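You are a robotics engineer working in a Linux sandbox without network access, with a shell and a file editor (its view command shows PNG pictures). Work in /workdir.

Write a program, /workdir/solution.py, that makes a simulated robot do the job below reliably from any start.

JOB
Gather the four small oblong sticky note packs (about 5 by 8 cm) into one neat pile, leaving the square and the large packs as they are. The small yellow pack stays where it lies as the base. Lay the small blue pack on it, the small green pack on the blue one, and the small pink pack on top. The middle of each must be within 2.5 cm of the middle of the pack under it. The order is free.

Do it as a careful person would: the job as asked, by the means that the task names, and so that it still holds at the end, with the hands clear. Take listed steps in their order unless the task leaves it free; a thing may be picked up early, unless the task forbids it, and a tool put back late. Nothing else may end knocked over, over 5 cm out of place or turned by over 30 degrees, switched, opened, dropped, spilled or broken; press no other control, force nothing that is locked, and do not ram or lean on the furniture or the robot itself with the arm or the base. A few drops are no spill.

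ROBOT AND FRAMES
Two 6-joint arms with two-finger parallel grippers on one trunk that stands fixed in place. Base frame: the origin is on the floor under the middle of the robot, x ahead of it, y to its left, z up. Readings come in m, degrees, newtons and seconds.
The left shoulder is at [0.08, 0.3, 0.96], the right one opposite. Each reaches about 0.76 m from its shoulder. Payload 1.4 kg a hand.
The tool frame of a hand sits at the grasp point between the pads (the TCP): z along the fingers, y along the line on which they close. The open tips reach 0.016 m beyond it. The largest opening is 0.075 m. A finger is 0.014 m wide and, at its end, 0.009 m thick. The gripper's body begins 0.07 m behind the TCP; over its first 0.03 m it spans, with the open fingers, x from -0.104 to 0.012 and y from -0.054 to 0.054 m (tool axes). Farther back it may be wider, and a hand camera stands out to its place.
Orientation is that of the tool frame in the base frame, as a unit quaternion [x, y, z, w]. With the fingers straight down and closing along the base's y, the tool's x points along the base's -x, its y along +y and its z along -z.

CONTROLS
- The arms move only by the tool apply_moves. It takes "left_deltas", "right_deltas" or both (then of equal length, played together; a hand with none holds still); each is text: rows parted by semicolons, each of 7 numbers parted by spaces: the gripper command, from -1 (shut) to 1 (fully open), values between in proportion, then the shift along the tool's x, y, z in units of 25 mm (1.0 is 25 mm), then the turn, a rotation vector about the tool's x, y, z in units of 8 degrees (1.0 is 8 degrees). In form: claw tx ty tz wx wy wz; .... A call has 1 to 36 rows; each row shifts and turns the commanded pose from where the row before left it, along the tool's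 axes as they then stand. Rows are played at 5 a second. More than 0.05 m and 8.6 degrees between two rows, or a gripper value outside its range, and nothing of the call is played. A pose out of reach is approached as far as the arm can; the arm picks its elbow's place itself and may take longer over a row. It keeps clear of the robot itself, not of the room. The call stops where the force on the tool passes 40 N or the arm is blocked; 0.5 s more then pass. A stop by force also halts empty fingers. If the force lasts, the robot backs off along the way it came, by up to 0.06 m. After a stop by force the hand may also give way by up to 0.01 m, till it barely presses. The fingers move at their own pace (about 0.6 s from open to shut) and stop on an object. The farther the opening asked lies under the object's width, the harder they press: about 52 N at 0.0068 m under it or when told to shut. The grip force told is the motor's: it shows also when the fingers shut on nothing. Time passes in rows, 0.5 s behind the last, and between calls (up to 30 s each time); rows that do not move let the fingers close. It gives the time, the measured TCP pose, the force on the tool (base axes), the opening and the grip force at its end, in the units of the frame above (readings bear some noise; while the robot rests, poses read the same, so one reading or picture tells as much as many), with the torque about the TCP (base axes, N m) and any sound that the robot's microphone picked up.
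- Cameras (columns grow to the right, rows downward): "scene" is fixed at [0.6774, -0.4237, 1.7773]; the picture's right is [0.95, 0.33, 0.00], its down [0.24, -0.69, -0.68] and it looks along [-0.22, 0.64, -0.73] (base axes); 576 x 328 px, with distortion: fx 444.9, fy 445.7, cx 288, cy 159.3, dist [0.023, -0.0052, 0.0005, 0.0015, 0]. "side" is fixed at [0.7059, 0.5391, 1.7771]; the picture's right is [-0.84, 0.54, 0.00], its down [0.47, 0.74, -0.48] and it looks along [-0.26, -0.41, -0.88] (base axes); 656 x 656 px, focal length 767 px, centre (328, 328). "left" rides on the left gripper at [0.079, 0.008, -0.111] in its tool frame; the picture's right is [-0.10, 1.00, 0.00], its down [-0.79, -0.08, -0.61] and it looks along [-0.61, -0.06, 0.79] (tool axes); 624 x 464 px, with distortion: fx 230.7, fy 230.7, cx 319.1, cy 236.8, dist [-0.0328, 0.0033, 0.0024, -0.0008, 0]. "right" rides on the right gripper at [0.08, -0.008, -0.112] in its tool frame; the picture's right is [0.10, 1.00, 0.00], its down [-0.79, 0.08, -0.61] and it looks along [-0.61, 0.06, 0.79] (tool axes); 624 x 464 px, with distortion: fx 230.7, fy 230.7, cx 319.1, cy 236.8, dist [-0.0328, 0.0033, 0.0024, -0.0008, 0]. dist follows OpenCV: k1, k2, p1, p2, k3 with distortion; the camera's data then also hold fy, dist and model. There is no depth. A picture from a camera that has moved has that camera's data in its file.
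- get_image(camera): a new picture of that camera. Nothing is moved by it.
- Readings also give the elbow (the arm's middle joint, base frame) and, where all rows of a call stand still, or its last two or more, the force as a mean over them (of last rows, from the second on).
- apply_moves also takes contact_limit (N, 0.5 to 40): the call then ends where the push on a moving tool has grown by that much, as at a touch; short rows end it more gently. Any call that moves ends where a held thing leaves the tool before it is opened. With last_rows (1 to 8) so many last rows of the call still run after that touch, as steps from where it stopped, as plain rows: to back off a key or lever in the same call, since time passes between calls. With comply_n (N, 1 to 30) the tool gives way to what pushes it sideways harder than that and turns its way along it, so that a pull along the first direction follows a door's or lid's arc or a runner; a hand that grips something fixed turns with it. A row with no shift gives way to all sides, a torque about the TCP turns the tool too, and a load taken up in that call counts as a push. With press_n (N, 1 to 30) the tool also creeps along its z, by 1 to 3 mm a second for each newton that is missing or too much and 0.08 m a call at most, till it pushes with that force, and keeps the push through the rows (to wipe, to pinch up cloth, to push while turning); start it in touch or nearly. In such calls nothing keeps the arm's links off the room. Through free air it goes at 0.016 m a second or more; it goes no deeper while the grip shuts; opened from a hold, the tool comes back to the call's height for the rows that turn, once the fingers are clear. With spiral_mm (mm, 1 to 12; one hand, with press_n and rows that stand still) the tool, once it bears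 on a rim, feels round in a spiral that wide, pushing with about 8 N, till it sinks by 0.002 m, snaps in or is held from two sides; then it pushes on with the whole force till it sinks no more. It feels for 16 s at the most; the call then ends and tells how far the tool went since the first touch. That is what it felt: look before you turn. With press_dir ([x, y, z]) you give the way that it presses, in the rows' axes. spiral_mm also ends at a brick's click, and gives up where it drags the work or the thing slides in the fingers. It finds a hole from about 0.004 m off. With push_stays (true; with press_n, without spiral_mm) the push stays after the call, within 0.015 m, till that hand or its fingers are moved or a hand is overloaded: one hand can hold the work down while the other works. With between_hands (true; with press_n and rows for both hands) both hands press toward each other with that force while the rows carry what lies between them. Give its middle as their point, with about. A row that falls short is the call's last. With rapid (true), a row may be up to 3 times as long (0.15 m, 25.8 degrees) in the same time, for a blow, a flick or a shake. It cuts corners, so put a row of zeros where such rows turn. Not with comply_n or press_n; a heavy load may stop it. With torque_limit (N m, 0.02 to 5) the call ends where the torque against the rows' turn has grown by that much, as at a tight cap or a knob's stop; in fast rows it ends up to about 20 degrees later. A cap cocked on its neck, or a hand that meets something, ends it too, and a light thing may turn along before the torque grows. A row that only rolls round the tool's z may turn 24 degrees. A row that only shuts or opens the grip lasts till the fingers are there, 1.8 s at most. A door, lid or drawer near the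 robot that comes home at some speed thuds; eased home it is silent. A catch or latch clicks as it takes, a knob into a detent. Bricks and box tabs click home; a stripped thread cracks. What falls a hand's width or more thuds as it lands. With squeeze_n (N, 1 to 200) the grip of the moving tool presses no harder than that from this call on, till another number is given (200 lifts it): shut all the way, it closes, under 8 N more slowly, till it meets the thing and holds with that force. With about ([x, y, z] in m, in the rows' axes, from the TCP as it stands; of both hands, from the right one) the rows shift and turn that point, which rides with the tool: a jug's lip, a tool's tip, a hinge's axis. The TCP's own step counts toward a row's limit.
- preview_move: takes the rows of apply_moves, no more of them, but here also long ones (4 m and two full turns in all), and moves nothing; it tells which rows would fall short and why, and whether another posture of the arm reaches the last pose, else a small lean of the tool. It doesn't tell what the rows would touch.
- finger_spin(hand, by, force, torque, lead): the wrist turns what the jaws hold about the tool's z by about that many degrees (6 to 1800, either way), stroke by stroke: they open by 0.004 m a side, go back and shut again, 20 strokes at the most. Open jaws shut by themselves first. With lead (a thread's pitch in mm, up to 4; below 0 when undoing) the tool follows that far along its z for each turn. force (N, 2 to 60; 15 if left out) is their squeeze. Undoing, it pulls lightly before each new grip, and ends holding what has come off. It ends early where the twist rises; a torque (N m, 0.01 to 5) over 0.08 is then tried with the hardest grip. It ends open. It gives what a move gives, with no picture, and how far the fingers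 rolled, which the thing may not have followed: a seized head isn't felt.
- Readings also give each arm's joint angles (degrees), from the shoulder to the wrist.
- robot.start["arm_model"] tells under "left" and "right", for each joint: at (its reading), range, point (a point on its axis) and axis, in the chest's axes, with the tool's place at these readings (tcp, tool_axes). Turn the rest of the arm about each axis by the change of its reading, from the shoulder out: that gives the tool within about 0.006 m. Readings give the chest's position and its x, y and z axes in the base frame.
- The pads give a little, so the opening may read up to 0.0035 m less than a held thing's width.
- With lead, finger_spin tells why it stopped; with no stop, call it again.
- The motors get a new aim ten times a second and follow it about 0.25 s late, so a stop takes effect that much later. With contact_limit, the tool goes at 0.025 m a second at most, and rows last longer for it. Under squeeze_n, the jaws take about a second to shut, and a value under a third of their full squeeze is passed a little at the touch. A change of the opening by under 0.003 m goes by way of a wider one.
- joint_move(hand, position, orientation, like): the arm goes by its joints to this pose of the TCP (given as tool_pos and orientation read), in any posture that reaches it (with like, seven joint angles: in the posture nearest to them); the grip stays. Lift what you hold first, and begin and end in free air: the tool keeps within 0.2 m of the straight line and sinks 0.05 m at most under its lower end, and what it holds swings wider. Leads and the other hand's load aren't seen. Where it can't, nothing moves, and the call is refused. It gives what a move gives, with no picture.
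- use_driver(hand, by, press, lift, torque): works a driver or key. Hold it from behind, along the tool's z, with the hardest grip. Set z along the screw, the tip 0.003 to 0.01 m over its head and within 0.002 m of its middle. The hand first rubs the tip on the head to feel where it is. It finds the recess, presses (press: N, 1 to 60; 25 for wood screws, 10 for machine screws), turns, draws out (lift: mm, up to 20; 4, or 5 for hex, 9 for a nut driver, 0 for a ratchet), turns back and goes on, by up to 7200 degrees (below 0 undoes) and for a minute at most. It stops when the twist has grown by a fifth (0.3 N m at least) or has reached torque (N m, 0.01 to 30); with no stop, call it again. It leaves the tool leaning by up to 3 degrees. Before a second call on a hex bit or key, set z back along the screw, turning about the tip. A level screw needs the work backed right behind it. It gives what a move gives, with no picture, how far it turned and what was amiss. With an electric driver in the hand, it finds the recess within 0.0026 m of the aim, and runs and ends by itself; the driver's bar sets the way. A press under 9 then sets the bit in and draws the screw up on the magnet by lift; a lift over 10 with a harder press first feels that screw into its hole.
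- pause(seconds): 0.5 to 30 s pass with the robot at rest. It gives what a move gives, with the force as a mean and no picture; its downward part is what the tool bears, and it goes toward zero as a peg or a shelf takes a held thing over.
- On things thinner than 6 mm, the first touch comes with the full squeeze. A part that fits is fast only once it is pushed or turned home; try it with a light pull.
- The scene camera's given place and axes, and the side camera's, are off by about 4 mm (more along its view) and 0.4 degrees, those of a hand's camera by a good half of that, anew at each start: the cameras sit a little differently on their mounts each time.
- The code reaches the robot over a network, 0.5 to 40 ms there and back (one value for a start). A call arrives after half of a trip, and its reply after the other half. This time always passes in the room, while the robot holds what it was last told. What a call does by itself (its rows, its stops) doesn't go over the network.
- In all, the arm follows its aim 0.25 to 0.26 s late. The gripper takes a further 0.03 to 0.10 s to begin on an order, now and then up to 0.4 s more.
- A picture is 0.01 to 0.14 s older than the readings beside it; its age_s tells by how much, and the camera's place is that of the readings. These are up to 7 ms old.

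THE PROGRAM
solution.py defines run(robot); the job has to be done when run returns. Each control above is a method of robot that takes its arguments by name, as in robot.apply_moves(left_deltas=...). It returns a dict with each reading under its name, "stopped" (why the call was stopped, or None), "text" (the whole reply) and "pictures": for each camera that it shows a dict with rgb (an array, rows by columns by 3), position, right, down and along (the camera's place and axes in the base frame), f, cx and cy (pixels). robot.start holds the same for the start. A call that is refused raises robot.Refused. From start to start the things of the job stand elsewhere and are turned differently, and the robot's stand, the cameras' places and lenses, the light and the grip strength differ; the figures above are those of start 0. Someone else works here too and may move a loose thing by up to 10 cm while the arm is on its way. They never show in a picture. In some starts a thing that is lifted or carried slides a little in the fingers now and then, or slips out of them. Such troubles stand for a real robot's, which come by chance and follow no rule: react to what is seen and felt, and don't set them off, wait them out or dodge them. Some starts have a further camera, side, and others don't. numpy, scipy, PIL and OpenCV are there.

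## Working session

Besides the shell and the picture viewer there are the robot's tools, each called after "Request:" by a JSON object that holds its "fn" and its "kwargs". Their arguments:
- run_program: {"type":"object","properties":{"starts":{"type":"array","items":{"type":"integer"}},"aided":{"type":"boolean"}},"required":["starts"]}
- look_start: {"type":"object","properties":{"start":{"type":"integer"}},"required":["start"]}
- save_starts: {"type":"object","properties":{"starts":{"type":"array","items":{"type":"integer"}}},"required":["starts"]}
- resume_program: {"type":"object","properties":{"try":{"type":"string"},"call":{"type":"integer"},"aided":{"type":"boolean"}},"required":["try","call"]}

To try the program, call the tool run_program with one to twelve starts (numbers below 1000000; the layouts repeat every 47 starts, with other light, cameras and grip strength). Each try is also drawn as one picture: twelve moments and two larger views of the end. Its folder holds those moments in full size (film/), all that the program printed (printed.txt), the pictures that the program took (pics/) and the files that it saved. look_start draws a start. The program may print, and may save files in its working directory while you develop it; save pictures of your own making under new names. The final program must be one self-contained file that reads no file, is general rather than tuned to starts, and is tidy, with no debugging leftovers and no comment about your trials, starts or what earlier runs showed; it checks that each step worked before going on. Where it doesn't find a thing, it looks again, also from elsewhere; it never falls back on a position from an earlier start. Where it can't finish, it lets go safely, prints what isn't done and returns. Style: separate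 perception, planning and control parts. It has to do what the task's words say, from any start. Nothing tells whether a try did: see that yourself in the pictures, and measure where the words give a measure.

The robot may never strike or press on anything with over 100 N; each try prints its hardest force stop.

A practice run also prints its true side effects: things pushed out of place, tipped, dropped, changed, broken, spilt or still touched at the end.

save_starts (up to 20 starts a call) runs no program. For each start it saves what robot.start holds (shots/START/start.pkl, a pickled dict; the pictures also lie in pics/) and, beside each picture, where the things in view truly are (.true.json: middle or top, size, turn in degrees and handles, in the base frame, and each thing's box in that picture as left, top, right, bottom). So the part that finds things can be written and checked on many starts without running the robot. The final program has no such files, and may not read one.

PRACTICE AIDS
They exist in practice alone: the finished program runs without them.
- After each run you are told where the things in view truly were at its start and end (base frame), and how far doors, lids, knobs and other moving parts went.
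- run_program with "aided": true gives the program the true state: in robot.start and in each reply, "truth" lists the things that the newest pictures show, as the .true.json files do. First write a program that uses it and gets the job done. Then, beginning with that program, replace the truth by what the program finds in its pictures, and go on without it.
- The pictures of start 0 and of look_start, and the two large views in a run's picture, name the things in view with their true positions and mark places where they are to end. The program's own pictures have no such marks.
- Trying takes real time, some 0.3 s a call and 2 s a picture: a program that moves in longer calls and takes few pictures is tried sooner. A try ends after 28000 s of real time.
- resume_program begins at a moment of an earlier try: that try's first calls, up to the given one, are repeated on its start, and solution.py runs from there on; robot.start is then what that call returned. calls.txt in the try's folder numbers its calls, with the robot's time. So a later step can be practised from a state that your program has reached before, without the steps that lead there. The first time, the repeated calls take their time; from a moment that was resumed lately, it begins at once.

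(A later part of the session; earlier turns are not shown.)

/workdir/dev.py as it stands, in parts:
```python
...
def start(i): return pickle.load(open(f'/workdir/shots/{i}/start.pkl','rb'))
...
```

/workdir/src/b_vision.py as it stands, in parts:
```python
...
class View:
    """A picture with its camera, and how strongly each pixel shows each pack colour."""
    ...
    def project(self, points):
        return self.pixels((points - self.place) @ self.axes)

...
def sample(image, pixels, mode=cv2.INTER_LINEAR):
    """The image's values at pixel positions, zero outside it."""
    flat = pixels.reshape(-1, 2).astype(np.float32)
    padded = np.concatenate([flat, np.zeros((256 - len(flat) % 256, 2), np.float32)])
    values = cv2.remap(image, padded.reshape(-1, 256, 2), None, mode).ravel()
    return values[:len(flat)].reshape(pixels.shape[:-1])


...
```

Request:
{"fn": "run_program", "kwargs": {"starts": [0,1,27,43,36,5], "aided": true}}

```text
start 0: the program ran to its end; ended at 24 s after 20 calls; force stops 0; side effects: none; picture: runs/005_start0/film.png
truly, at the start (base frame, m): small sticky note pack middle [0.531, 0.244, 0.925], turned 0.0 degrees; small sticky note pack middle [0.642, 0.382, 0.925], turned -82.0 degrees; small sticky note pack middle [0.546, 0.113, 0.925], turned -79.0 degrees; small sticky note pack middle [0.544, 0.385, 0.925], turned -90.0 degrees; bottle cap middle [0.545, 0.301, 0.826], turned -91.0 degrees; bottle cap middle [0.545, 0.238, 0.826], turned -89.0 degrees; bottle cap middle [0.545, 0.365, 0.826], turned -87.0 degrees; bottle cap middle [0.545, 0.174, 0.826], turned -94.0 degrees; bottle cap middle [0.597, 0.258, 0.826], turned -90.0 degrees; rice wine bottle middle [0.545, 0.301, 0.731], turned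 -91.0 degrees; bottle cap middle [0.597, 0.193, 0.826], turned -86.0 degrees; rice wine bottle middle [0.545, 0.238, 0.731], turned -89.0 degrees; rice wine bottle middle [0.545, 0.365, 0.731], turned -87.0 degrees; bottle cap middle [0.545, 0.111, 0.826], turned -85.0 degrees; rice wine bottle middle [0.545, 0.174, 0.731], turned -94.0 degrees; rice wine bottle middle [0.597, 0.258, 0.731], turned -90.0 degrees
truly, at the end (base frame, m): small sticky note pack middle [0.531, 0.244, 0.925], turned 0.0 degrees; small sticky note pack middle [0.642, 0.382, 0.925], turned -82.0 degrees; small sticky note pack middle [0.546, 0.113, 0.925], turned -79.0 degrees; small sticky note pack middle [0.544, 0.385, 0.925], turned -90.0 degrees; bottle cap middle [0.545, 0.301, 0.826], turned -91.0 degrees; bottle cap middle [0.545, 0.238, 0.826], turned -89.0 degrees; bottle cap middle [0.597, 0.258, 0.826], turned -90.0 degrees; bottle cap middle [0.545, 0.174, 0.826], turned -94.0 degrees; bottle cap middle [0.597, 0.193, 0.826], turned -86.0 degrees; large sticky note pack middle [0.738, 0.272, 0.925], turned -85.0 degrees; large sticky note pack middle [0.743, 0.279, 0.935], turned -90.0 degrees; bottle cap middle [0.597, 0.129, 0.826], turned -90.0 degrees; bottle cap middle [0.545, 0.111, 0.826], turned -85.0 degrees; large sticky note pack middle [0.737, 0.394, 0.925], turned -84.0 degrees; large sticky note pack middle [0.744, 0.139, 0.936], turned -94.0 degrees; extra large sticky note pack middle [0.585, 0.536, 0.925], turned -73.0 degrees
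up t 1.6 cmd [0.3976 0.2992 0.9752] err mm [-2.5 -0.5 -6.3] rot [-0.3  0.9  0.1] F [-2.3, 0.7, -2.7] gap 0.075 q [0.1, 24.8, 0.0, 76.9, 79.1, 89.7, 0.1] None []
go t 3.5 cmd [0.4797 0.285  1.05  ] err mm [-1.4  1.5  1.5] rot [-0.1  0.2  0.4] F [2.7, -0.2, 0.9] gap 0.075 q [1.8, 26.0, 0.0, 55.9, 76.2, 89.9, 0.1] None []
go t 5.1 cmd [0.5597 0.282  1.08  ] err mm [-3.4 -0.3  1.9] rot [-0.1  0.1  0.2] F [-9.3, 0.5, -6.8] gap 0.075 q [2.1, 35.8, 0.0, 37.5, 70.9, 90.0, 0.2] None []
go t 6.9 cmd [0.5726 0.3855 1.04  ] err mm [-0.6  1.5  2.8] rot [ 0.5 -0.5  0.5] F [5.6, 1.4, 4.7] gap 0.075 q [-12.7, 40.7, 0.0, 38.5, 67.5, 74.6, -23.1] None []
go t 9.6 cmd [0.5648 0.1778 1.04  ] err mm [-1.1 -0.8  3.3] rot [-0.4 -0.3 -0.4] F [-8.8, 3.1, -5.5] gap 0.075 q [16.8, 40.4, 0.0, 39.1, 67.3, 105.5, 22.8] None []
go t 11.5 cmd [0.5796 0.2812 0.985 ] err mm [-1.2  0.2  6.9] rot [ 0.4 -0.5  0.7] F [-0.8, -1.0, 0.4] gap 0.075 q [2.2, 40.0, 0.0, 50.2, 59.3, 90.6, 0.5] None []
go t 13.6 cmd [0.5796 0.2812 0.985 ] err mm [-0.9  0.7  2.2] rot [-0.3  0.  -0.2] F [-6.6, 2.8, -2.7] gap 0.075 q [7.7, 41.2, 0.0, 50.4, 62.0, 118.0, 43.8] None []
go t 17.2 cmd [0.5796 0.2812 0.985 ] err mm [-0.3 -2.   3.3] rot [ 0.2 -0.5  0.4] F [-11.8, -2.5, -5.1] gap 0.075 q [-3.4, 40.6, 0.0, 51.4, 60.9, 62.0, -43.5] None []
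go t 19.4 cmd [0.5796 0.2812 0.995 ] err mm [-0.1  1.9 -4.9] rot [ 0.4  0.8 -0.2] F [6.9, -0.3, 2.9] gap 0.075 q [1.9, 24.2, 0.0, 81.8, 28.7, 89.9, -0.5] None []
go t 21.3 cmd [0.6546 0.3792 0.995 ] err mm [-0.6 -1.7  5.2] rot [ 0.3 -0.7 -0.3] F [-13.6, -1.3, -4.5] gap 0.075 q [-7.4, 45.0, 0.0, 47.3, 40.8, 90.3, 0.0] None []
go t 23.8 cmd [0.5197 0.2835 0.985 ] err mm [-0.6  2.8 -2.5] rot [0.3 0.4 0.1] F [-9.7, 0.2, -3.6] gap 0.075 q [1.8, 42.9, 0.0, 44.0, 78.4, 90.2, -0.3] None []

start 1: the program ran to its end; ended at 24 s after 20 calls; force stops 0; side effects: none; picture: runs/005_start1/film.png
truly, at the start (base frame, m): small sticky note pack middle [0.652, 0.181, 0.925], turned -96.0 degrees; small sticky note pack middle [0.687, 0.336, 0.925], turned 72.0 degrees; small sticky note pack middle [0.579, -0.01, 0.925], turned -179.0 degrees; small sticky note pack middle [0.594, 0.335, 0.925], turned -90.0 degrees; bottle cap middle [0.595, 0.315, 0.826], turned -87.0 degrees; bottle cap middle [0.595, 0.251, 0.826], turned -91.0 degrees; bottle cap middle [0.595, 0.188, 0.826], turned -89.0 degrees; face mask pouch middle [0.636, -0.238, 1.003], turned -94.0 degrees; rice wine bottle middle [0.595, 0.315, 0.731], turned -87.0 degrees; face mask pouch middle [0.643, -0.346, 1.001], turned -98.0 degrees; rice wine bottle middle [0.595, 0.251, 0.731], turned -91.0 degrees; bottle cap middle [0.595, 0.124, 0.826], turned -94.0 degrees; bottle cap middle [0.647, 0.208, 0.826], turned -90.0 degrees; rice wine bottle middle [0.595, 0.188, 0.731], turned -89.0 degrees; bottle cap middle [0.647, 0.143, 0.826], turned -86.0 degrees; extra large sticky note pack middle [0.635, 0.486, 0.925], turned -73.0 degrees
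truly, at the end (base frame, m): small sticky note pack middle [0.652, 0.181, 0.925], turned -96.0 degrees; small sticky note pack middle [0.687, 0.336, 0.925], turned 72.0 degrees; small sticky note pack middle [0.579, -0.01, 0.925], turned -179.0 degrees; small sticky note pack middle [0.594, 0.335, 0.925], turned -90.0 degrees; bottle cap middle [0.595, 0.251, 0.826], turned -91.0 degrees; bottle cap middle [0.595, 0.188, 0.826], turned -89.0 degrees; bottle cap middle [0.595, 0.315, 0.826], turned -87.0 degrees; bottle cap middle [0.647, 0.208, 0.826], turned -90.0 degrees; bottle cap middle [0.595, 0.124, 0.826], turned -94.0 degrees; bottle cap middle [0.647, 0.143, 0.826], turned -86.0 degrees; bottle cap middle [0.595, 0.061, 0.826], turned -85.0 degrees; bottle cap middle [0.647, 0.079, 0.826], turned -90.0 degrees; face mask pouch middle [0.636, -0.238, 1.003], turned -94.0 degrees; face mask pouch middle [0.643, -0.346, 1.001], turned -98.0 degrees; large sticky note pack middle [0.788, 0.222, 0.925], turned -85.0 degrees; rice wine bottle middle [0.595, 0.251, 0.731], turned -91.0 degrees
up t 1.6 cmd [0.3977 0.3028 0.9753] err mm [-1.2  0.4 -5.3] rot [ 0.2  0.9 -0. ] F [-1.3, -0.1, -1.8] gap 0.0748 q [-0.4, 25.1, 0.0, 76.2, 79.6, 90.2, -0.4] None []
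go t 3.5 cmd [0.4751 0.2377 1.05  ] err mm [-1.4  1.4  1.8] rot [-0.2  0.   0.4] F [2.5, 0.5, 1.9] gap 0.0748 q [8.3, 25.7, 0.0, 56.3, 75.9, 89.8, -0.2] None []
go t 5.1 cmd [0.5541 0.2253 1.08  ] err mm [-1.   2.1  4.2] rot [-0.  -0.1  0.4] F [2.6, -0.9, 3.2] gap 0.0748 q [8.3, 36.7, 0.0, 35.3, 71.9, 89.9, -0.2] None []
go t 6.9 cmd [0.5793 0.3266 1.04  ] err mm [-0.2  0.5  2.4] rot [-0.  -0.3  0.3] F [-14.0, -2.7, -5.7] gap 0.0748 q [-6.2, 41.1, 0.0, 38.0, 67.9, 74.0, -23.1] None []
go t 9.7 cmd [0.5469 0.1212 1.04  ] err mm [0.5 0.8 3.3] rot [-0.4 -0.5 -0.2] F [0.0, 1.2, -0.7] gap 0.0748 q [23.1, 40.0, 0.0, 39.6, 66.8, 105.3, 22.4] None []
go t 11.4 cmd [0.5739 0.2222 0.985 ] err mm [-1.2  0.   4. ] rot [-0.2 -0.2 -0. ] F [-10.4, 1.6, -3.9] gap 0.0748 q [8.5, 40.1, 0.0, 50.6, 59.1, 89.7, -0.2] None []
go t 13.6 cmd [0.5739 0.2222 0.985 ] err mm [-0.4  0.8  3.3] rot [-0.  -0.3 -0.2] F [-10.0, 4.3, -4.0] gap 0.0748 q [14.3, 40.6, 0.0, 51.3, 61.1, 118.2, 43.3] None []
go t 17.3 cmd [0.5739 0.2222 0.985 ] err mm [-0.1 -1.   3.8] rot [-0.  -0.4  0.5] F [-9.2, -0.9, -3.5] gap 0.0748 q [2.9, 40.9, 0.0, 50.9, 61.4, 61.6, -43.7] None []
go t 19.4 cmd [0.5739 0.2222 0.995 ] err mm [ 0.9  0.8 -6.2] rot [0.1 1.  0. ] F [5.5, -0.7, 1.7] gap 0.0748 q [8.4, 24.6, 0.0, 81.4, 29.0, 89.5, -0.4] None []
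go t 21.5 cmd [0.6599 0.3106 0.995 ] err mm [-0.5 -0.9  5.6] rot [ 0.2 -0.8 -0.3] F [-15.2, -0.6, -4.7] gap 0.0748 q [-0.9, 45.3, 0.0, 46.8, 41.2, 90.0, -0.3] None []
go t 23.9 cmd [0.5146 0.2315 0.985 ] err mm [ 1.4  0.6 -5.3] rot [ 0.3  0.5 -0. ] F [11.4, -1.9, 3.7] gap 0.0748 q [8.5, 43.4, 0.0, 43.9, 78.1, 90.1, -0.5] None []

start 27: the program ran to its end; ended at 25 s after 20 calls; force stops 0; side effects: none; picture: runs/005_start27/film.png
truly, at the start (base frame, m): small sticky note pack middle [0.522, -0.256, 0.925], turned 80.0 degrees; small sticky note pack middle [0.689, -0.219, 0.925], turned -127.0 degrees; small sticky note pack middle [0.488, -0.364, 0.925], turned -36.0 degrees; small sticky note pack middle [0.608, -0.142, 0.925], turned 83.0 degrees; bottle cap middle [0.428, -0.342, 0.826], turned -130.0 degrees; bottle cap middle [0.384, -0.387, 0.826], turned -135.0 degrees; bottle cap middle [0.473, -0.297, 0.826], turned -139.0 degrees; bottle cap middle [0.339, -0.432, 0.826], turned -131.0 degrees; bottle cap middle [0.478, -0.366, 0.826], turned -135.0 degrees; bottle cap middle [0.518, -0.252, 0.826], turned -134.0 degrees; rice wine bottle middle [0.429, -0.342, 0.731], turned -130.0 degrees; rice wine bottle middle [0.384, -0.387, 0.731], turned -135.0 degrees; bottle cap middle [0.524, -0.321, 0.826], turned -131.0 degrees; rice wine bottle middle [0.473, -0.297, 0.731], turned -139.0 degrees; rice wine bottle middle [0.339, -0.432, 0.731], turned -131.0 degrees; square sticky note pack middle [0.427, -0.471, 0.925], turned -138.0 degrees
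truly, at the end (base frame, m): small sticky note pack middle [0.522, -0.256, 0.925], turned 80.0 degrees; small sticky note pack middle [0.689, -0.219, 0.925], turned -127.0 degrees; small sticky note pack middle [0.488, -0.364, 0.925], turned -36.0 degrees; small sticky note pack middle [0.608, -0.142, 0.925], turned 83.0 degrees; bottle cap middle [0.518, -0.252, 0.826], turned -134.0 degrees; bottle cap middle [0.569, -0.275, 0.826], turned -135.0 degrees; bottle cap middle [0.473, -0.297, 0.826], turned -139.0 degrees; bottle cap middle [0.563, -0.208, 0.826], turned -136.0 degrees; bottle cap middle [0.524, -0.321, 0.826], turned -131.0 degrees; bottle cap middle [0.478, -0.366, 0.826], turned -135.0 degrees; bottle cap middle [0.428, -0.342, 0.826], turned -130.0 degrees; bottle cap middle [0.608, -0.163, 0.826], turned -132.0 degrees; large sticky note pack middle [0.679, -0.365, 0.925], turned -130.0 degrees; large sticky note pack middle [0.688, -0.363, 0.935], turned -135.0 degrees; large sticky note pack middle [0.589, -0.463, 0.936], turned -139.0 degrees; large sticky note pack middle [0.582, -0.458, 0.925], turned -138.0 degrees
up t 1.7 cmd [ 0.2988 -0.2453  0.9742] err mm [-1.1 -1.3 -4.1] rot [-0.2  0.6 -0.1] F [-0.9, 1.3, -3.0] gap 0.075 q [10.8, 3.8, 0.0, 103.0, 73.8, 90.1, 10.8] None []
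go t 4.2 cmd [ 0.4778 -0.2579  1.05  ] err mm [-1.1  1.4  1. ] rot [-0.1 -0.1 -0.2] F [-9.3, -0.5, -7.2] gap 0.075 q [6.0, 25.7, 0.0, 56.6, 75.5, 90.1, 0.1] None []
go t 5.9 cmd [ 0.5573 -0.2494  1.08  ] err mm [-0.5  1.2  1.8] rot [ 0.  -0.  -0.1] F [9.0, 1.9, 5.5] gap 0.075 q [6.0, 36.4, 0.0, 36.5, 71.0, 90.0, 0.0] None []
go t 7.7 cmd [ 0.5554 -0.1451  1.04  ] err mm [-3.2 -0.2 -0.3] rot [ 0.4 -0.1  0.2] F [-5.5, -2.3, -2.9] gap 0.075 q [20.5, 39.2, 0.0, 41.8, 66.1, 105.4, 22.9] None []
go t 10.5 cmd [ 0.5773 -0.3518  1.04  ] err mm [-1.4 -0.5  2.4] rot [ 0.1 -0.3 -0.4] F [-9.6, 2.1, -5.3] gap 0.075 q [-9.0, 40.6, 0.0, 38.7, 67.6, 74.1, -22.9] None []
go t 12.3 cmd [ 0.5772 -0.2473  0.985 ] err mm [-0.1  1.4  8.5] rot [ 0.5 -0.9  0.4] F [-9.6, -1.5, -2.3] gap 0.075 q [5.8, 39.9, 0.0, 50.1, 59.1, 89.4, -0.3] None []
go t 14.5 cmd [ 0.5772 -0.2473  0.985 ] err mm [-0.4  0.9  3.2] rot [-0.3 -0.4 -0.1] F [-8.2, 1.3, -3.3] gap 0.075 q [0.2, 41.0, 0.0, 50.6, 61.8, 61.8, -44.0] None []
go t 18.1 cmd [ 0.5772 -0.2473  0.985 ] err mm [-1.6 -0.3  2.4] rot [ 0.3 -0.4  0.4] F [-8.0, -2.2, -4.1] gap 0.075 q [11.5, 40.0, 0.0, 52.5, 60.4, 118.0, 43.4] None []
go t 20.3 cmd [ 0.5772 -0.2473  0.995 ] err mm [-0.2  0.8 -5.3] rot [ 0.   0.7 -0.3] F [10.5, 1.1, 2.8] gap 0.075 q [5.9, 24.1, 0.0, 82.1, 28.4, 90.0, 0.1] None []
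go t 22.4 cmd [ 0.6374 -0.1397  0.995 ] err mm [-2. -2.  4.] rot [ 0.5 -0.4 -0.3] F [4.3, 1.4, 1.7] gap 0.075 q [15.2, 44.4, 0.0, 48.5, 40.5, 89.3, -0.2] None []
go t 24.8 cmd [ 0.5176 -0.2536  0.985 ] err mm [ 0.4  1.6 -2.2] rot [0.3 0.3 0.4] F [6.4, 2.0, 2.0] gap 0.075 q [5.9, 43.2, 0.0, 43.5, 78.6, 89.6, -0.4] None []

start 43: the program ran to its end; ended at 24 s after 20 calls; force stops 0; side effects: none; picture: runs/005_start43/film.png
truly, at the start (base frame, m): small sticky note pack middle [0.552, 0.179, 0.925], turned 14.0 degrees; small sticky note pack middle [0.627, 0.324, 0.925], turned -46.0 degrees; small sticky note pack middle [0.603, 0.077, 0.925], turned 27.0 degrees; small sticky note pack middle [0.524, 0.322, 0.925], turned -77.0 degrees; bottle cap middle [0.545, 0.251, 0.826], turned -91.0 degrees; bottle cap middle [0.545, 0.188, 0.826], turned -89.0 degrees; rice wine bottle middle [0.545, 0.315, 0.731], turned -87.0 degrees; face mask pouch middle [0.586, -0.238, 1.003], turned -94.0 degrees; face mask pouch middle [0.593, -0.346, 1.001], turned -98.0 degrees; rice wine bottle middle [0.545, 0.251, 0.731], turned -91.0 degrees; bottle cap middle [0.545, 0.124, 0.826], turned -94.0 degrees; bottle cap middle [0.597, 0.208, 0.826], turned -90.0 degrees; rice wine bottle middle [0.545, 0.188, 0.731], turned -89.0 degrees; lid middle [0.56, 0.435, 0.722], turned -100.0 degrees; bottle cap middle [0.597, 0.143, 0.826], turned -86.0 degrees; bottle cap middle [0.545, -0.066, 0.826], turned -86.0 degrees
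truly, at the end (base frame, m): small sticky note pack middle [0.552, 0.179, 0.925], turned 14.0 degrees; small sticky note pack middle [0.627, 0.324, 0.925], turned -46.0 degrees; small sticky note pack middle [0.603, 0.077, 0.925], turned 27.0 degrees; small sticky note pack middle [0.524, 0.322, 0.925], turned -77.0 degrees; bottle cap middle [0.545, 0.251, 0.826], turned -91.0 degrees; bottle cap middle [0.545, 0.188, 0.826], turned -89.0 degrees; bottle cap middle [0.597, 0.208, 0.826], turned -90.0 degrees; bottle cap middle [0.545, 0.124, 0.826], turned -94.0 degrees; bottle cap middle [0.597, 0.143, 0.826], turned -86.0 degrees; large sticky note pack middle [0.738, 0.222, 0.925], turned -85.0 degrees; large sticky note pack middle [0.743, 0.229, 0.935], turned -90.0 degrees; bottle cap middle [0.597, 0.079, 0.826], turned -90.0 degrees; bottle cap middle [0.545, 0.061, 0.826], turned -85.0 degrees; large sticky note pack middle [0.737, 0.344, 0.925], turned -84.0 degrees; extra large sticky note pack middle [0.585, 0.486, 0.925], turned -73.0 degrees; rice wine bottle middle [0.545, 0.251, 0.731], turned -91.0 degrees
up t 1.7 cmd [0.3068 0.3001 0.9741] err mm [ 0.2  0.5 -3.8] rot [ 0.3  0.6 -0.3] F [-0.6, -0.6, -2.8] gap 0.0748 q [0.1, 4.6, 0.0, 102.1, 73.9, 90.3, -0.1] None []
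go t 4.2 cmd [0.4759 0.2429 1.05  ] err mm [ 0.4 -0.6  2.1] rot [-0.3 -0.5  0.3] F [-6.3, 1.8, -4.8] gap 0.0748 q [7.8, 25.7, 0.0, 56.5, 75.3, 89.8, 0.0] None []
go t 5.7 cmd [0.5551 0.2315 1.08  ] err mm [-0.3  1.2  1.3] rot [-0.2 -0.2  0.2] F [0.6, -0.4, 0.5] gap 0.0748 q [7.6, 36.0, 0.0, 37.4, 70.4, 89.7, -0.2] None []
go t 7.5 cmd [0.5789 0.3331 1.04  ] err mm [ 0.2 -1.2  2.4] rot [ 0.2 -0.6  0.5] F [-11.8, -2.1, -5.8] gap 0.0748 q [-6.6, 40.6, 0.0, 39.0, 67.0, 74.4, -22.9] None []
go t 10.4 cmd [0.5492 0.1273 1.04  ] err mm [-2.2 -0.7  4.8] rot [-0.2 -0.4 -0.2] F [-10.2, 6.2, -7.4] gap 0.0748 q [22.7, 39.9, 0.0, 39.6, 67.3, 105.6, 22.7] None []
go t 12.1 cmd [0.5749 0.2286 0.985 ] err mm [-4.4  0.3  6.1] rot [ 0.1 -0.4  0.3] F [3.2, -1.0, 2.3] gap 0.0748 q [7.9, 38.9, 0.0, 52.2, 58.5, 90.0, -0.1] None []
go t 14.3 cmd [0.5749 0.2286 0.985 ] err mm [-0.8  0.8  2.7] rot [-0.3 -0.3 -0.5] F [-9.0, 3.3, -4.5] gap 0.0748 q [13.5, 40.3, 0.0, 51.9, 60.7, 117.9, 43.2] None []
go t 17.8 cmd [0.5749 0.2286 0.985 ] err mm [-0.7 -0.3  2.9] rot [ 0.2 -0.6  0.1] F [-10.9, -0.5, -5.1] gap 0.0748 q [2.2, 40.9, 0.0, 50.9, 61.6, 61.6, -44.3] None []
go t 20.0 cmd [0.5749 0.2286 0.995 ] err mm [-0.8  1.  -5.5] rot [ 0.2  0.7 -0.3] F [7.7, -0.9, 2.5] gap 0.0748 q [7.7, 23.9, 0.0, 82.4, 28.4, 89.5, -0.7] None []
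go t 22.0 cmd [0.6597 0.3181 0.995 ] err mm [-1.  -3.9  4.3] rot [ 0.2 -0.8 -0.5] F [2.4, -0.2, 0.6] gap 0.0748 q [-1.3, 44.9, 0.0, 47.8, 40.5, 90.1, -0.1] None []
go t 24.4 cmd [0.5155 0.2372 0.985 ] err mm [ 1.6  3.1 -4.7] rot [0.4 0.6 0.2] F [2.9, 0.7, -0.3] gap 0.0748 q [7.5, 43.7, 0.0, 43.3, 78.6, 90.1, -0.5] None []

start 36: the program ran to its end; ended at 24 s after 20 calls; force stops 0; side effects: none; picture: runs/005_start36/film.png
truly, at the start (base frame, m): small sticky note pack middle [0.614, 0.204, 0.925], turned -138.0 degrees; small sticky note pack middle [0.69, 0.32, 0.925], turned -102.0 degrees; small sticky note pack middle [0.649, 0.084, 0.925], turned -127.0 degrees; small sticky note pack middle [0.586, 0.341, 0.925], turned -20.0 degrees; bottle cap middle [0.595, 0.315, 0.826], turned -87.0 degrees; bottle cap middle [0.595, 0.251, 0.826], turned -91.0 degrees; bottle cap middle [0.595, 0.188, 0.826], turned -89.0 degrees; face mask pouch middle [0.636, -0.238, 1.003], turned -94.0 degrees; face mask pouch middle [0.643, -0.346, 1.001], turned -98.0 degrees; rice wine bottle middle [0.595, 0.315, 0.731], turned -87.0 degrees; rice wine bottle middle [0.595, 0.251, 0.731], turned -91.0 degrees; bottle cap middle [0.595, 0.124, 0.826], turned -94.0 degrees; bottle cap middle [0.647, 0.208, 0.826], turned -90.0 degrees; rice wine bottle middle [0.595, 0.188, 0.731], turned -89.0 degrees; lid middle [0.61, 0.435, 0.722], turned -100.0 degrees; bottle cap middle [0.647, 0.143, 0.826], turned -86.0 degrees
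truly, at the end (base frame, m): small sticky note pack middle [0.614, 0.204, 0.925], turned -138.0 degrees; small sticky note pack middle [0.69, 0.32, 0.925], turned -102.0 degrees; small sticky note pack middle [0.649, 0.084, 0.925], turned -127.0 degrees; small sticky note pack middle [0.586, 0.341, 0.925], turned -20.0 degrees; bottle cap middle [0.595, 0.251, 0.826], turned -91.0 degrees; bottle cap middle [0.595, 0.188, 0.826], turned -89.0 degrees; bottle cap middle [0.647, 0.208, 0.826], turned -90.0 degrees; bottle cap middle [0.595, 0.124, 0.826], turned -94.0 degrees; bottle cap middle [0.647, 0.143, 0.826], turned -86.0 degrees; bottle cap middle [0.595, 0.061, 0.826], turned -85.0 degrees; face mask pouch middle [0.636, -0.238, 1.003], turned -94.0 degrees; face mask pouch middle [0.643, -0.346, 1.001], turned -98.0 degrees; extra large sticky note pack middle [0.635, 0.486, 0.925], turned -73.0 degrees; bottle cap middle [0.647, 0.079, 0.826], turned -90.0 degrees; large sticky note pack middle [0.627, 0.51, 0.935], turned -82.0 degrees; rice wine bottle middle [0.595, 0.251, 0.731], turned -91.0 degrees
up t 1.7 cmd [0.3979 0.3006 0.9744] err mm [-1.7  0.2 -6.1] rot [-0.5  0.7  0. ] F [-2.2, 0.2, -1.8] gap 0.0749 q [-0.3, 24.9, 0.0, 77.0, 78.9, 89.6, -0.3] None []
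go t 3.4 cmd [0.4776 0.2566 1.05  ] err mm [-3.7  2.3  1.5] rot [-0.3  0.2  0.5] F [0.8, 0.6, 0.6] gap 0.0749 q [5.6, 25.2, 0.0, 57.1, 75.8, 89.7, -0.2] None []
go t 4.9 cmd [0.5572 0.2479 1.08  ] err mm [-1.3  1.5  1.4] rot [-0.1 -0.2  0.2] F [-9.6, 1.9, -7.2] gap 0.0749 q [5.7, 35.7, 0.0, 37.9, 70.2, 89.7, -0.2] None []
go t 6.7 cmd [0.5775 0.3503 1.04  ] err mm [-0.4  0.4  1.8] rot [ 0.1 -0.   0.3] F [-12.4, -2.9, -5.8] gap 0.0749 q [-8.7, 41.5, 0.0, 37.3, 68.4, 74.3, -23.0] None []
go t 9.4 cmd [0.5549 0.1436 1.04  ] err mm [-0.5  0.   3.1] rot [-0.3 -0.2 -0.6] F [-10.4, 3.7, -6.0] gap 0.0749 q [20.6, 40.5, 0.0, 38.8, 67.4, 105.2, 22.3] None []
go t 11.2 cmd [0.577  0.2457 0.985 ] err mm [-1.2 -2.   9.6] rot [ 0.1 -0.9  0.5] F [-1.3, -0.3, 1.2] gap 0.0749 q [6.3, 39.6, 0.0, 50.4, 59.1, 90.4, 0.4] None []
go t 13.3 cmd [0.577  0.2457 0.985 ] err mm [-1.1  1.1  3.2] rot [-0.3 -0.3 -0.4] F [-11.9, 4.0, -3.8] gap 0.0749 q [11.6, 40.4, 0.0, 51.6, 61.1, 117.9, 43.3] None []
go t 17.1 cmd [0.577  0.2457 0.985 ] err mm [ 0.1 -1.3  3.2] rot [ 0.2 -0.5  0.4] F [1.7, -0.7, 1.2] gap 0.0749 q [0.4, 40.8, 0.0, 50.9, 61.3, 61.8, -43.7] None []
go t 19.3 cmd [0.577  0.2457 0.995 ] err mm [ 0.4  1.1 -6.5] rot [ 0.1  0.9 -0.1] F [4.0, 0.6, 1.4] gap 0.0749 q [5.8, 24.4, 0.0, 81.8, 28.7, 89.6, -0.5] None []
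go t 21.2 cmd [0.6587 0.3381 0.995 ] err mm [-1.1 -0.7  1.3] rot [-0.  -0.1 -0.4] F [-13.6, -1.7, -6.2] gap 0.0749 q [-3.7, 45.9, 0.0, 46.1, 41.9, 89.7, -0.3] None []
go t 23.6 cmd [0.5174 0.2522 0.985 ] err mm [ 0.3  2.6 -2. ] rot [0.  0.4 0.2] F [-6.2, 0.3, -3.5] gap 0.0749 q [5.6, 43.3, 0.0, 43.3, 78.8, 89.9, -0.4] None []

start 5: the program ran to its end; ended at 25 s after 20 calls; force stops 0; side effects: none; picture: runs/005_start5/film.png
truly, at the start (base frame, m): small sticky note pack middle [0.478, 0.192, 0.925], turned -126.0 degrees; small sticky note pack middle [0.584, 0.301, 0.925], turned -16.0 degrees; small sticky note pack middle [0.479, 0.097, 0.925], turned 168.0 degrees; small sticky note pack middle [0.494, 0.335, 0.925], turned -90.0 degrees; bottle cap middle [0.495, 0.315, 0.826], turned -87.0 degrees; bottle cap middle [0.495, 0.251, 0.826], turned -91.0 degrees; bottle cap middle [0.495, 0.188, 0.826], turned -89.0 degrees; face mask pouch middle [0.536, -0.238, 1.003], turned -94.0 degrees; face mask pouch middle [0.543, -0.346, 1.001], turned -98.0 degrees; rice wine bottle middle [0.495, 0.315, 0.731], turned -87.0 degrees; rice wine bottle middle [0.495, 0.251, 0.731], turned -91.0 degrees; bottle cap middle [0.547, 0.208, 0.826], turned -90.0 degrees; bottle cap middle [0.495, 0.124, 0.826], turned -94.0 degrees; rice wine bottle middle [0.495, 0.188, 0.731], turned -89.0 degrees; bottle cap middle [0.547, 0.143, 0.826], turned -86.0 degrees; extra large sticky note pack middle [0.535, 0.486, 0.925], turned -73.0 degrees
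truly, at the end (base frame, m): small sticky note pack middle [0.478, 0.192, 0.925], turned -126.0 degrees; small sticky note pack middle [0.584, 0.301, 0.925], turned -16.0 degrees; small sticky note pack middle [0.479, 0.097, 0.925], turned 168.0 degrees; small sticky note pack middle [0.494, 0.335, 0.925], turned -90.0 degrees; bottle cap middle [0.495, 0.251, 0.826], turned -91.0 degrees; bottle cap middle [0.547, 0.208, 0.826], turned -90.0 degrees; bottle cap middle [0.495, 0.188, 0.826], turned -89.0 degrees; bottle cap middle [0.547, 0.143, 0.826], turned -86.0 degrees; large sticky note pack middle [0.688, 0.222, 0.925], turned -85.0 degrees; large sticky note pack middle [0.693, 0.229, 0.935], turned -90.0 degrees; bottle cap middle [0.495, 0.124, 0.826], turned -94.0 degrees; large sticky note pack middle [0.687, 0.344, 0.925], turned -84.0 degrees; bottle cap middle [0.547, 0.079, 0.826], turned -90.0 degrees; large sticky note pack middle [0.694, 0.089, 0.936], turned -94.0 degrees; bottle cap middle [0.495, 0.061, 0.826], turned -85.0 degrees; large sticky note pack middle [0.686, 0.088, 0.925], turned -93.0 degrees
up t 1.6 cmd [0.3061 0.3025 0.975 ] err mm [-1.2  1.1 -3.9] rot [0.3 0.6 0.2] F [-4.0, -0.4, -3.4] gap 0.0748 q [-0.5, 4.2, 0.0, 102.4, 74.1, 90.4, -0.2] None []
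go t 4.2 cmd [0.4754 0.2394 1.05  ] err mm [-1.1  2.3  0. ] rot [ 0.1 -0.2  0.5] F [-9.4, 2.3, -6.2] gap 0.0748 q [8.0, 25.4, 0.0, 57.3, 75.1, 90.0, -0.1] None []
go t 5.7 cmd [0.5545 0.2273 1.08  ] err mm [-3.6  2.5  3.1] rot [ 0.2 -0.1  0.2] F [-9.2, 1.5, -6.6] gap 0.0748 q [8.1, 35.3, 0.0, 38.0, 70.6, 89.9, -0.4] None []
go t 7.5 cmd [0.5792 0.3287 1.04  ] err mm [-1.   0.7  4.8] rot [ 0.2 -0.4  0.4] F [-12.1, -2.9, -5.5] gap 0.0748 q [-6.4, 41.3, 0.0, 37.0, 68.6, 74.2, -23.2] None []
go t 10.3 cmd [0.5477 0.1232 1.04  ] err mm [-0.4  1.7  3.4] rot [-0.2 -0.4 -0.2] F [-12.8, 5.5, -8.0] gap 0.0748 q [22.8, 39.8, 0.0, 40.1, 66.7, 105.4, 22.4] None []
go t 12.1 cmd [0.5742 0.2243 0.985 ] err mm [-1.6  1.3  5.8] rot [ 0.  -0.2  0.2] F [-7.5, 0.0, -2.8] gap 0.0748 q [8.2, 40.0, 0.0, 50.3, 59.4, 89.9, -0.3] None []
go t 14.2 cmd [0.5742 0.2243 0.985 ] err mm [-0.4  0.8  2.6] rot [-0.3 -0.4 -0.3] F [-8.9, 3.0, -4.1] gap 0.0748 q [14.0, 40.2, 0.0, 52.2, 60.4, 118.0, 43.3] None []
go t 17.8 cmd [0.5742 0.2243 0.985 ] err mm [-0.6 -0.4  3.5] rot [ 0.4 -0.3  0.4] F [-9.1, -1.0, -3.8] gap 0.0748 q [2.8, 41.0, 0.0, 50.4, 62.0, 61.9, -44.0] None []
go t 20.0 cmd [0.5742 0.2243 0.995 ] err mm [ 0.4  0.5 -6.5] rot [0.3 0.9 0.1] F [7.2, -0.6, 2.4] gap 0.0748 q [8.3, 24.4, 0.0, 81.8, 28.7, 89.9, -0.3] None []
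go t 21.9 cmd [0.6599 0.3131 0.995 ] err mm [-2.4 -0.7  4.4] rot [ 0.1 -0.7 -0.3] F [-13.2, -1.8, -4.8] gap 0.0748 q [-1.2, 44.6, 0.0, 48.1, 40.5, 89.9, -0.1] None []
go t 24.5 cmd [0.5149 0.2334 0.985 ] err mm [-0.   2.9 -4.6] rot [0.3 0.6 0.1] F [-8.4, 1.5, -4.4] gap 0.0748 q [8.1, 43.0, 0.0, 44.4, 78.2, 90.0, -0.6] None []
```

```bash
cd /workdir; cat >> dev.py <<'E'
def log(run): return pickle.load(open(f'/workdir/runs/{run}/log.pkl','rb'))
def looks(run):
    L=log(run);side=L[0]['side'];out=[]
    for a,b in zip(L,L[1:]):
        if b['tag']=='pic' and side in b['pictures']:
            out.append((np.array(a[side+'_tool_pos']),Rotation.from_quat(a[side+'_orientation']).as_matrix(),a[side+'_finger_gap'],b['pictures'][side],a))
    return L[0],side,out
E
cat > t3.py <<'E'
from dev import *
ims=[]
for run in ('005_start1','005_start27','005_start5'):
    s,side,LK=looks(run)
    g=np.mean([np.sqrt(np.linalg.norm(np.dstack([cv2.Sobel(np.float32(p['rgb']),-1,1,0),cv2.Sobel(np.float32(p['rgb']),-1,0,1)]),axis=2)) for _,_,_,p,_ in LK],0)
    m=np.mean([p['rgb'] for _,_,_,p,_ in LK],0)[...,::-1]
    im=np.uint8(np.clip(m*2,0,255))[180:340,130:530];im=cv2.resize(im,None,fx=3.5,fy=3.5,interpolation=cv2.INTER_CUBIC)
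    P,R,gap,p,_=LK[0];v=View(p)
    for sy in(-1,1):
        for x,y,z in[(0.007,0,0.016),(-0.007,0,0.016),(-0.007,0,0),(-0.02,0,-0.02),(-0.04,0,-0.04),(0.007,0.009,0),(0.007,0.015,-0.02),(0.007,0.025,-0.04),(0.007,0.03,-0.06)]:
            u=v.project(P+R@[x,sy*(gap/2+y),z]);cv2.circle(im,tuple(int(a) for a in (u-[130,180]+0.5)*3.5),3,(0,0,255),-1)
    ims.append(im)
cv2.imwrite('m.png',np.vstack(ims[:2]))
E
python t3.py
```

```text
(no output)
```

View /workdir/m.png

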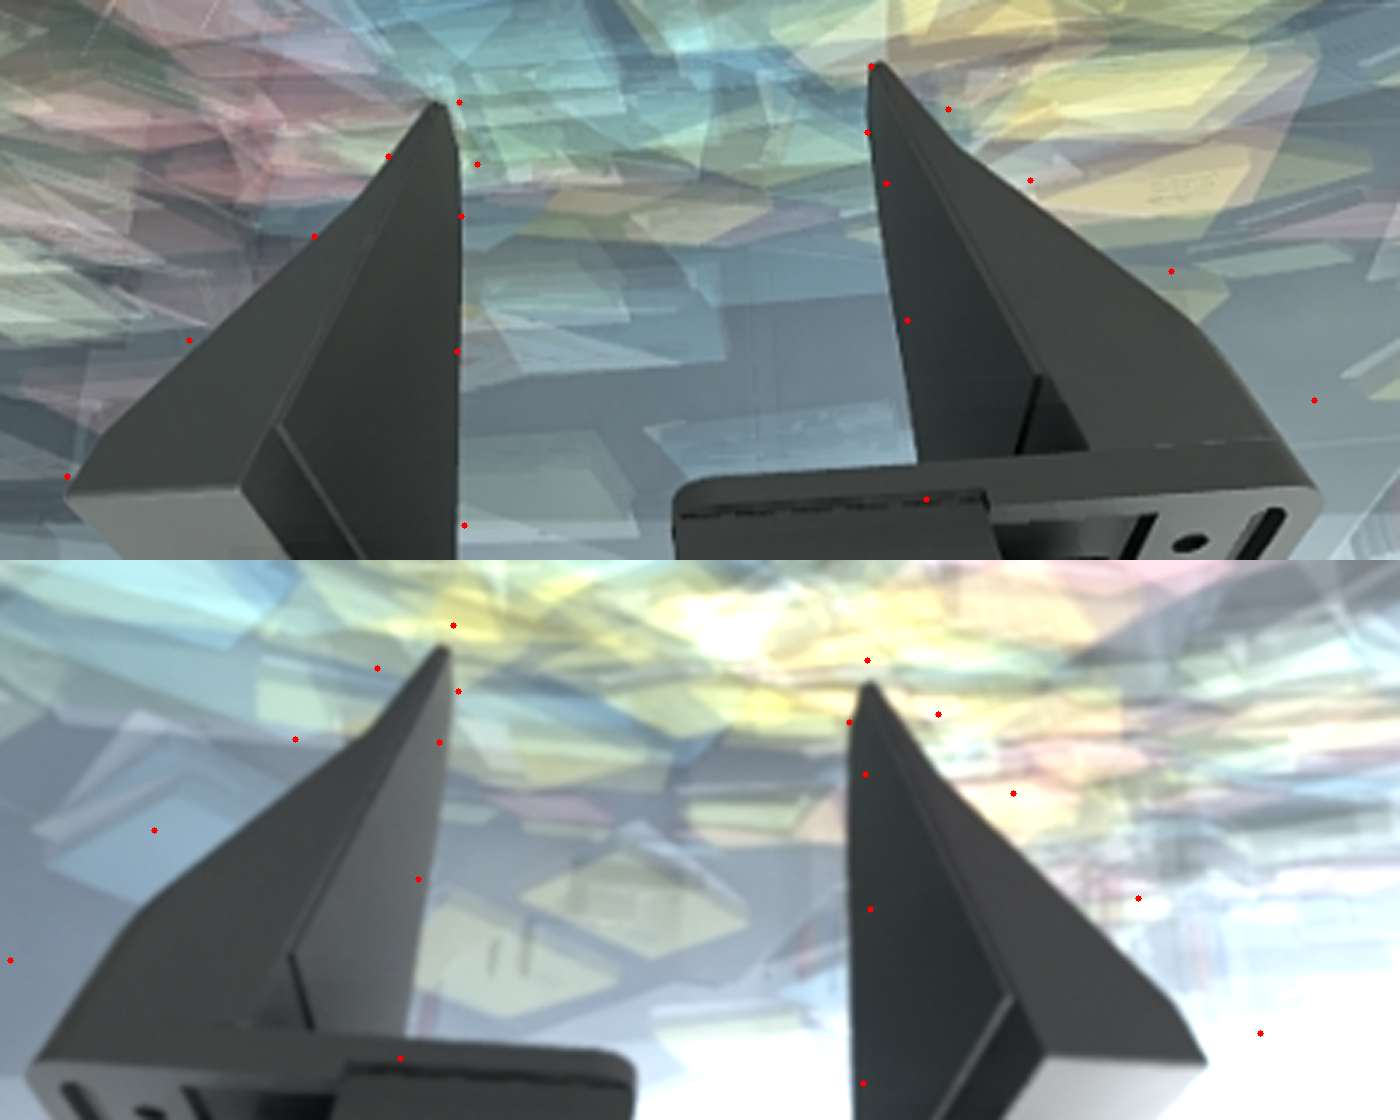

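```bash
cd /workdir; cat > t4.py <<'E'
from dev import *
from scipy.optimize import minimize
D=[]
for i in range(50):
    s=start(i)
    for side in('left','right'):
        v=View(s['pictures'][side]);P=np.array(s[side+'_tool_pos']);R=Rotation.from_quat(s[side+'_orientation']).as_matrix()
        g=cv2.GaussianBlur(np.sqrt(np.maximum(v.rgb.mean(2),0)),(0,0),0.8)
        v.tint=v.strength=v.rgb=None
        D.append((v,P,R,s[side+'_finger_gap'],cv2.Sobel(g,-1,1,0)/8,cv2.Sobel(g,-1,0,1)/8))
def segs(q):
    I=[(q[0],0,0.014),(q[1],0,0.004),(q[2],0,-0.015),(q[3],0,-0.035)]
    O=[(0.007,q[4],0.012),(0.007,q[5],-0.006),(0.007,q[6],-0.035)]
    return [np.array(I),np.array(O)]
def score(d,q,shifts):
    v,P,R,gap,gx,gy=d;pts=[];tan=[]
    for sg in(-1,1):
        for line in segs(q):
            l=(line+[0,gap/2,0])*[1,sg,1]
            for a,b in zip(l,l[1:]):
                t=(np.arange(6)+.5)/6;pts.append(a+t[:,None]*(b-a));tan.append(np.tile(b-a,(6,1)))
    pts=np.concatenate(pts);tan=np.concatenate(tan)
    t=v.project(P+(pts+tan*0.01)@R.T)-v.project(P+pts@R.T);t/=np.linalg.norm(t,axis=1)[:,None]
    px=v.project(P+(pts[None]-shifts[:,None])@R.T)
    g=np.abs(sample(gx,px)*t[:,1]-sample(gy,px)*t[:,0])
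    return np.sqrt(g+0.002).mean(1)
def best(d,q):
    c=np.zeros(3)
    for step,n in((0.0012,6),(0.0003,4)):
        a=np.arange(-n,n+1)*step;S=c+np.stack(np.meshgrid(a,a,a),-1).reshape(-1,3)
        sc=score(d,q,S);sc=sc*(1-0.004*((S/0.0025)**2).sum(1));c=S[sc.argmax()]
    return c
q=np.array([0.001,-0.006,-0.017,-0.032,0.003,0.007,0.020])
for it in range(4):
    S=np.array([best(d,q) for d in D]);print(S.mean(0)*1000,S.std(0)*1000)
    S-=np.median(S,0)
    r=minimize(lambda x:-np.mean([score(d,x/1000,s[None])[0] for d,s in zip(D,S)]),q*1000,method='Powell',bounds=[(a*1000-3,a*1000+3) for a in q],options=dict(xtol=0.05,maxiter=2));q=r.x/1000;print(r.x.round(1),r.fun)
S=np.array([best(d,q) for d in D]);print(S[::2].mean(0)*1000,S[1::2].mean(0)*1000,S.std(0)*1000)
ims=[]
for k in range(0,36,3):
    v,P,R,gap,_,_=D[k];im=start(k//2)['pictures'][('left','right')[k%2]]['rgb']
    im=cv2.resize(np.uint8(255*(im[185:275,190:440,::-1]/255.)**.6),None,fx=2.4,fy=2.4,interpolation=cv2.INTER_CUBIC)
    for sg in(-1,1):
        for line in segs(q):
            for u in v.project(P+((line+[0,gap/2,0])*[1,sg,1]-S[k])@R.T): cv2.circle(im,tuple(int(a) for a in (u-[190,185]+.5)*2.4),2,(0,0,255),-1)
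    ims.append(im)
cv2.imwrite('m.png',np.vstack([np.hstack(ims[k:k+3]) for k in range(0,12,3)]))
E
time python t4.py
```

```text
[ 3.759 -0.204 -4.86 ] [2.4199626  1.85606681 2.9347913 ]
[ -2.   -9.  -20.  -35.    2.3   5.4  17. ] -0.133267878921765
[ 2.04  -0.231 -4.623] [1.95069218 1.74715168 2.10046923]
[ -4.9 -11.9 -22.9 -37.9   2.4   5.2  15.8] -0.17060813256348678
[ 1.014 -0.249 -2.772] [1.98534732 1.75650192 2.38575271]
[ -6.2 -14.9 -25.9 -40.9   2.5   5.2  15.3] -0.1964874871988569
[ 0.216 -0.249 -0.525] [1.9882012 1.7707905 2.4262471]
[ -6.3 -14.8 -27.2 -40.6   2.4   5.   14.9] -0.1994255449656496
[-0.03  -0.378 -0.738] [-0.15  -0.102 -0.168] [1.99607114 1.77533096 2.44624018]
real	1m53.322s
user	1m46.378s
sys	0m2.384s
```

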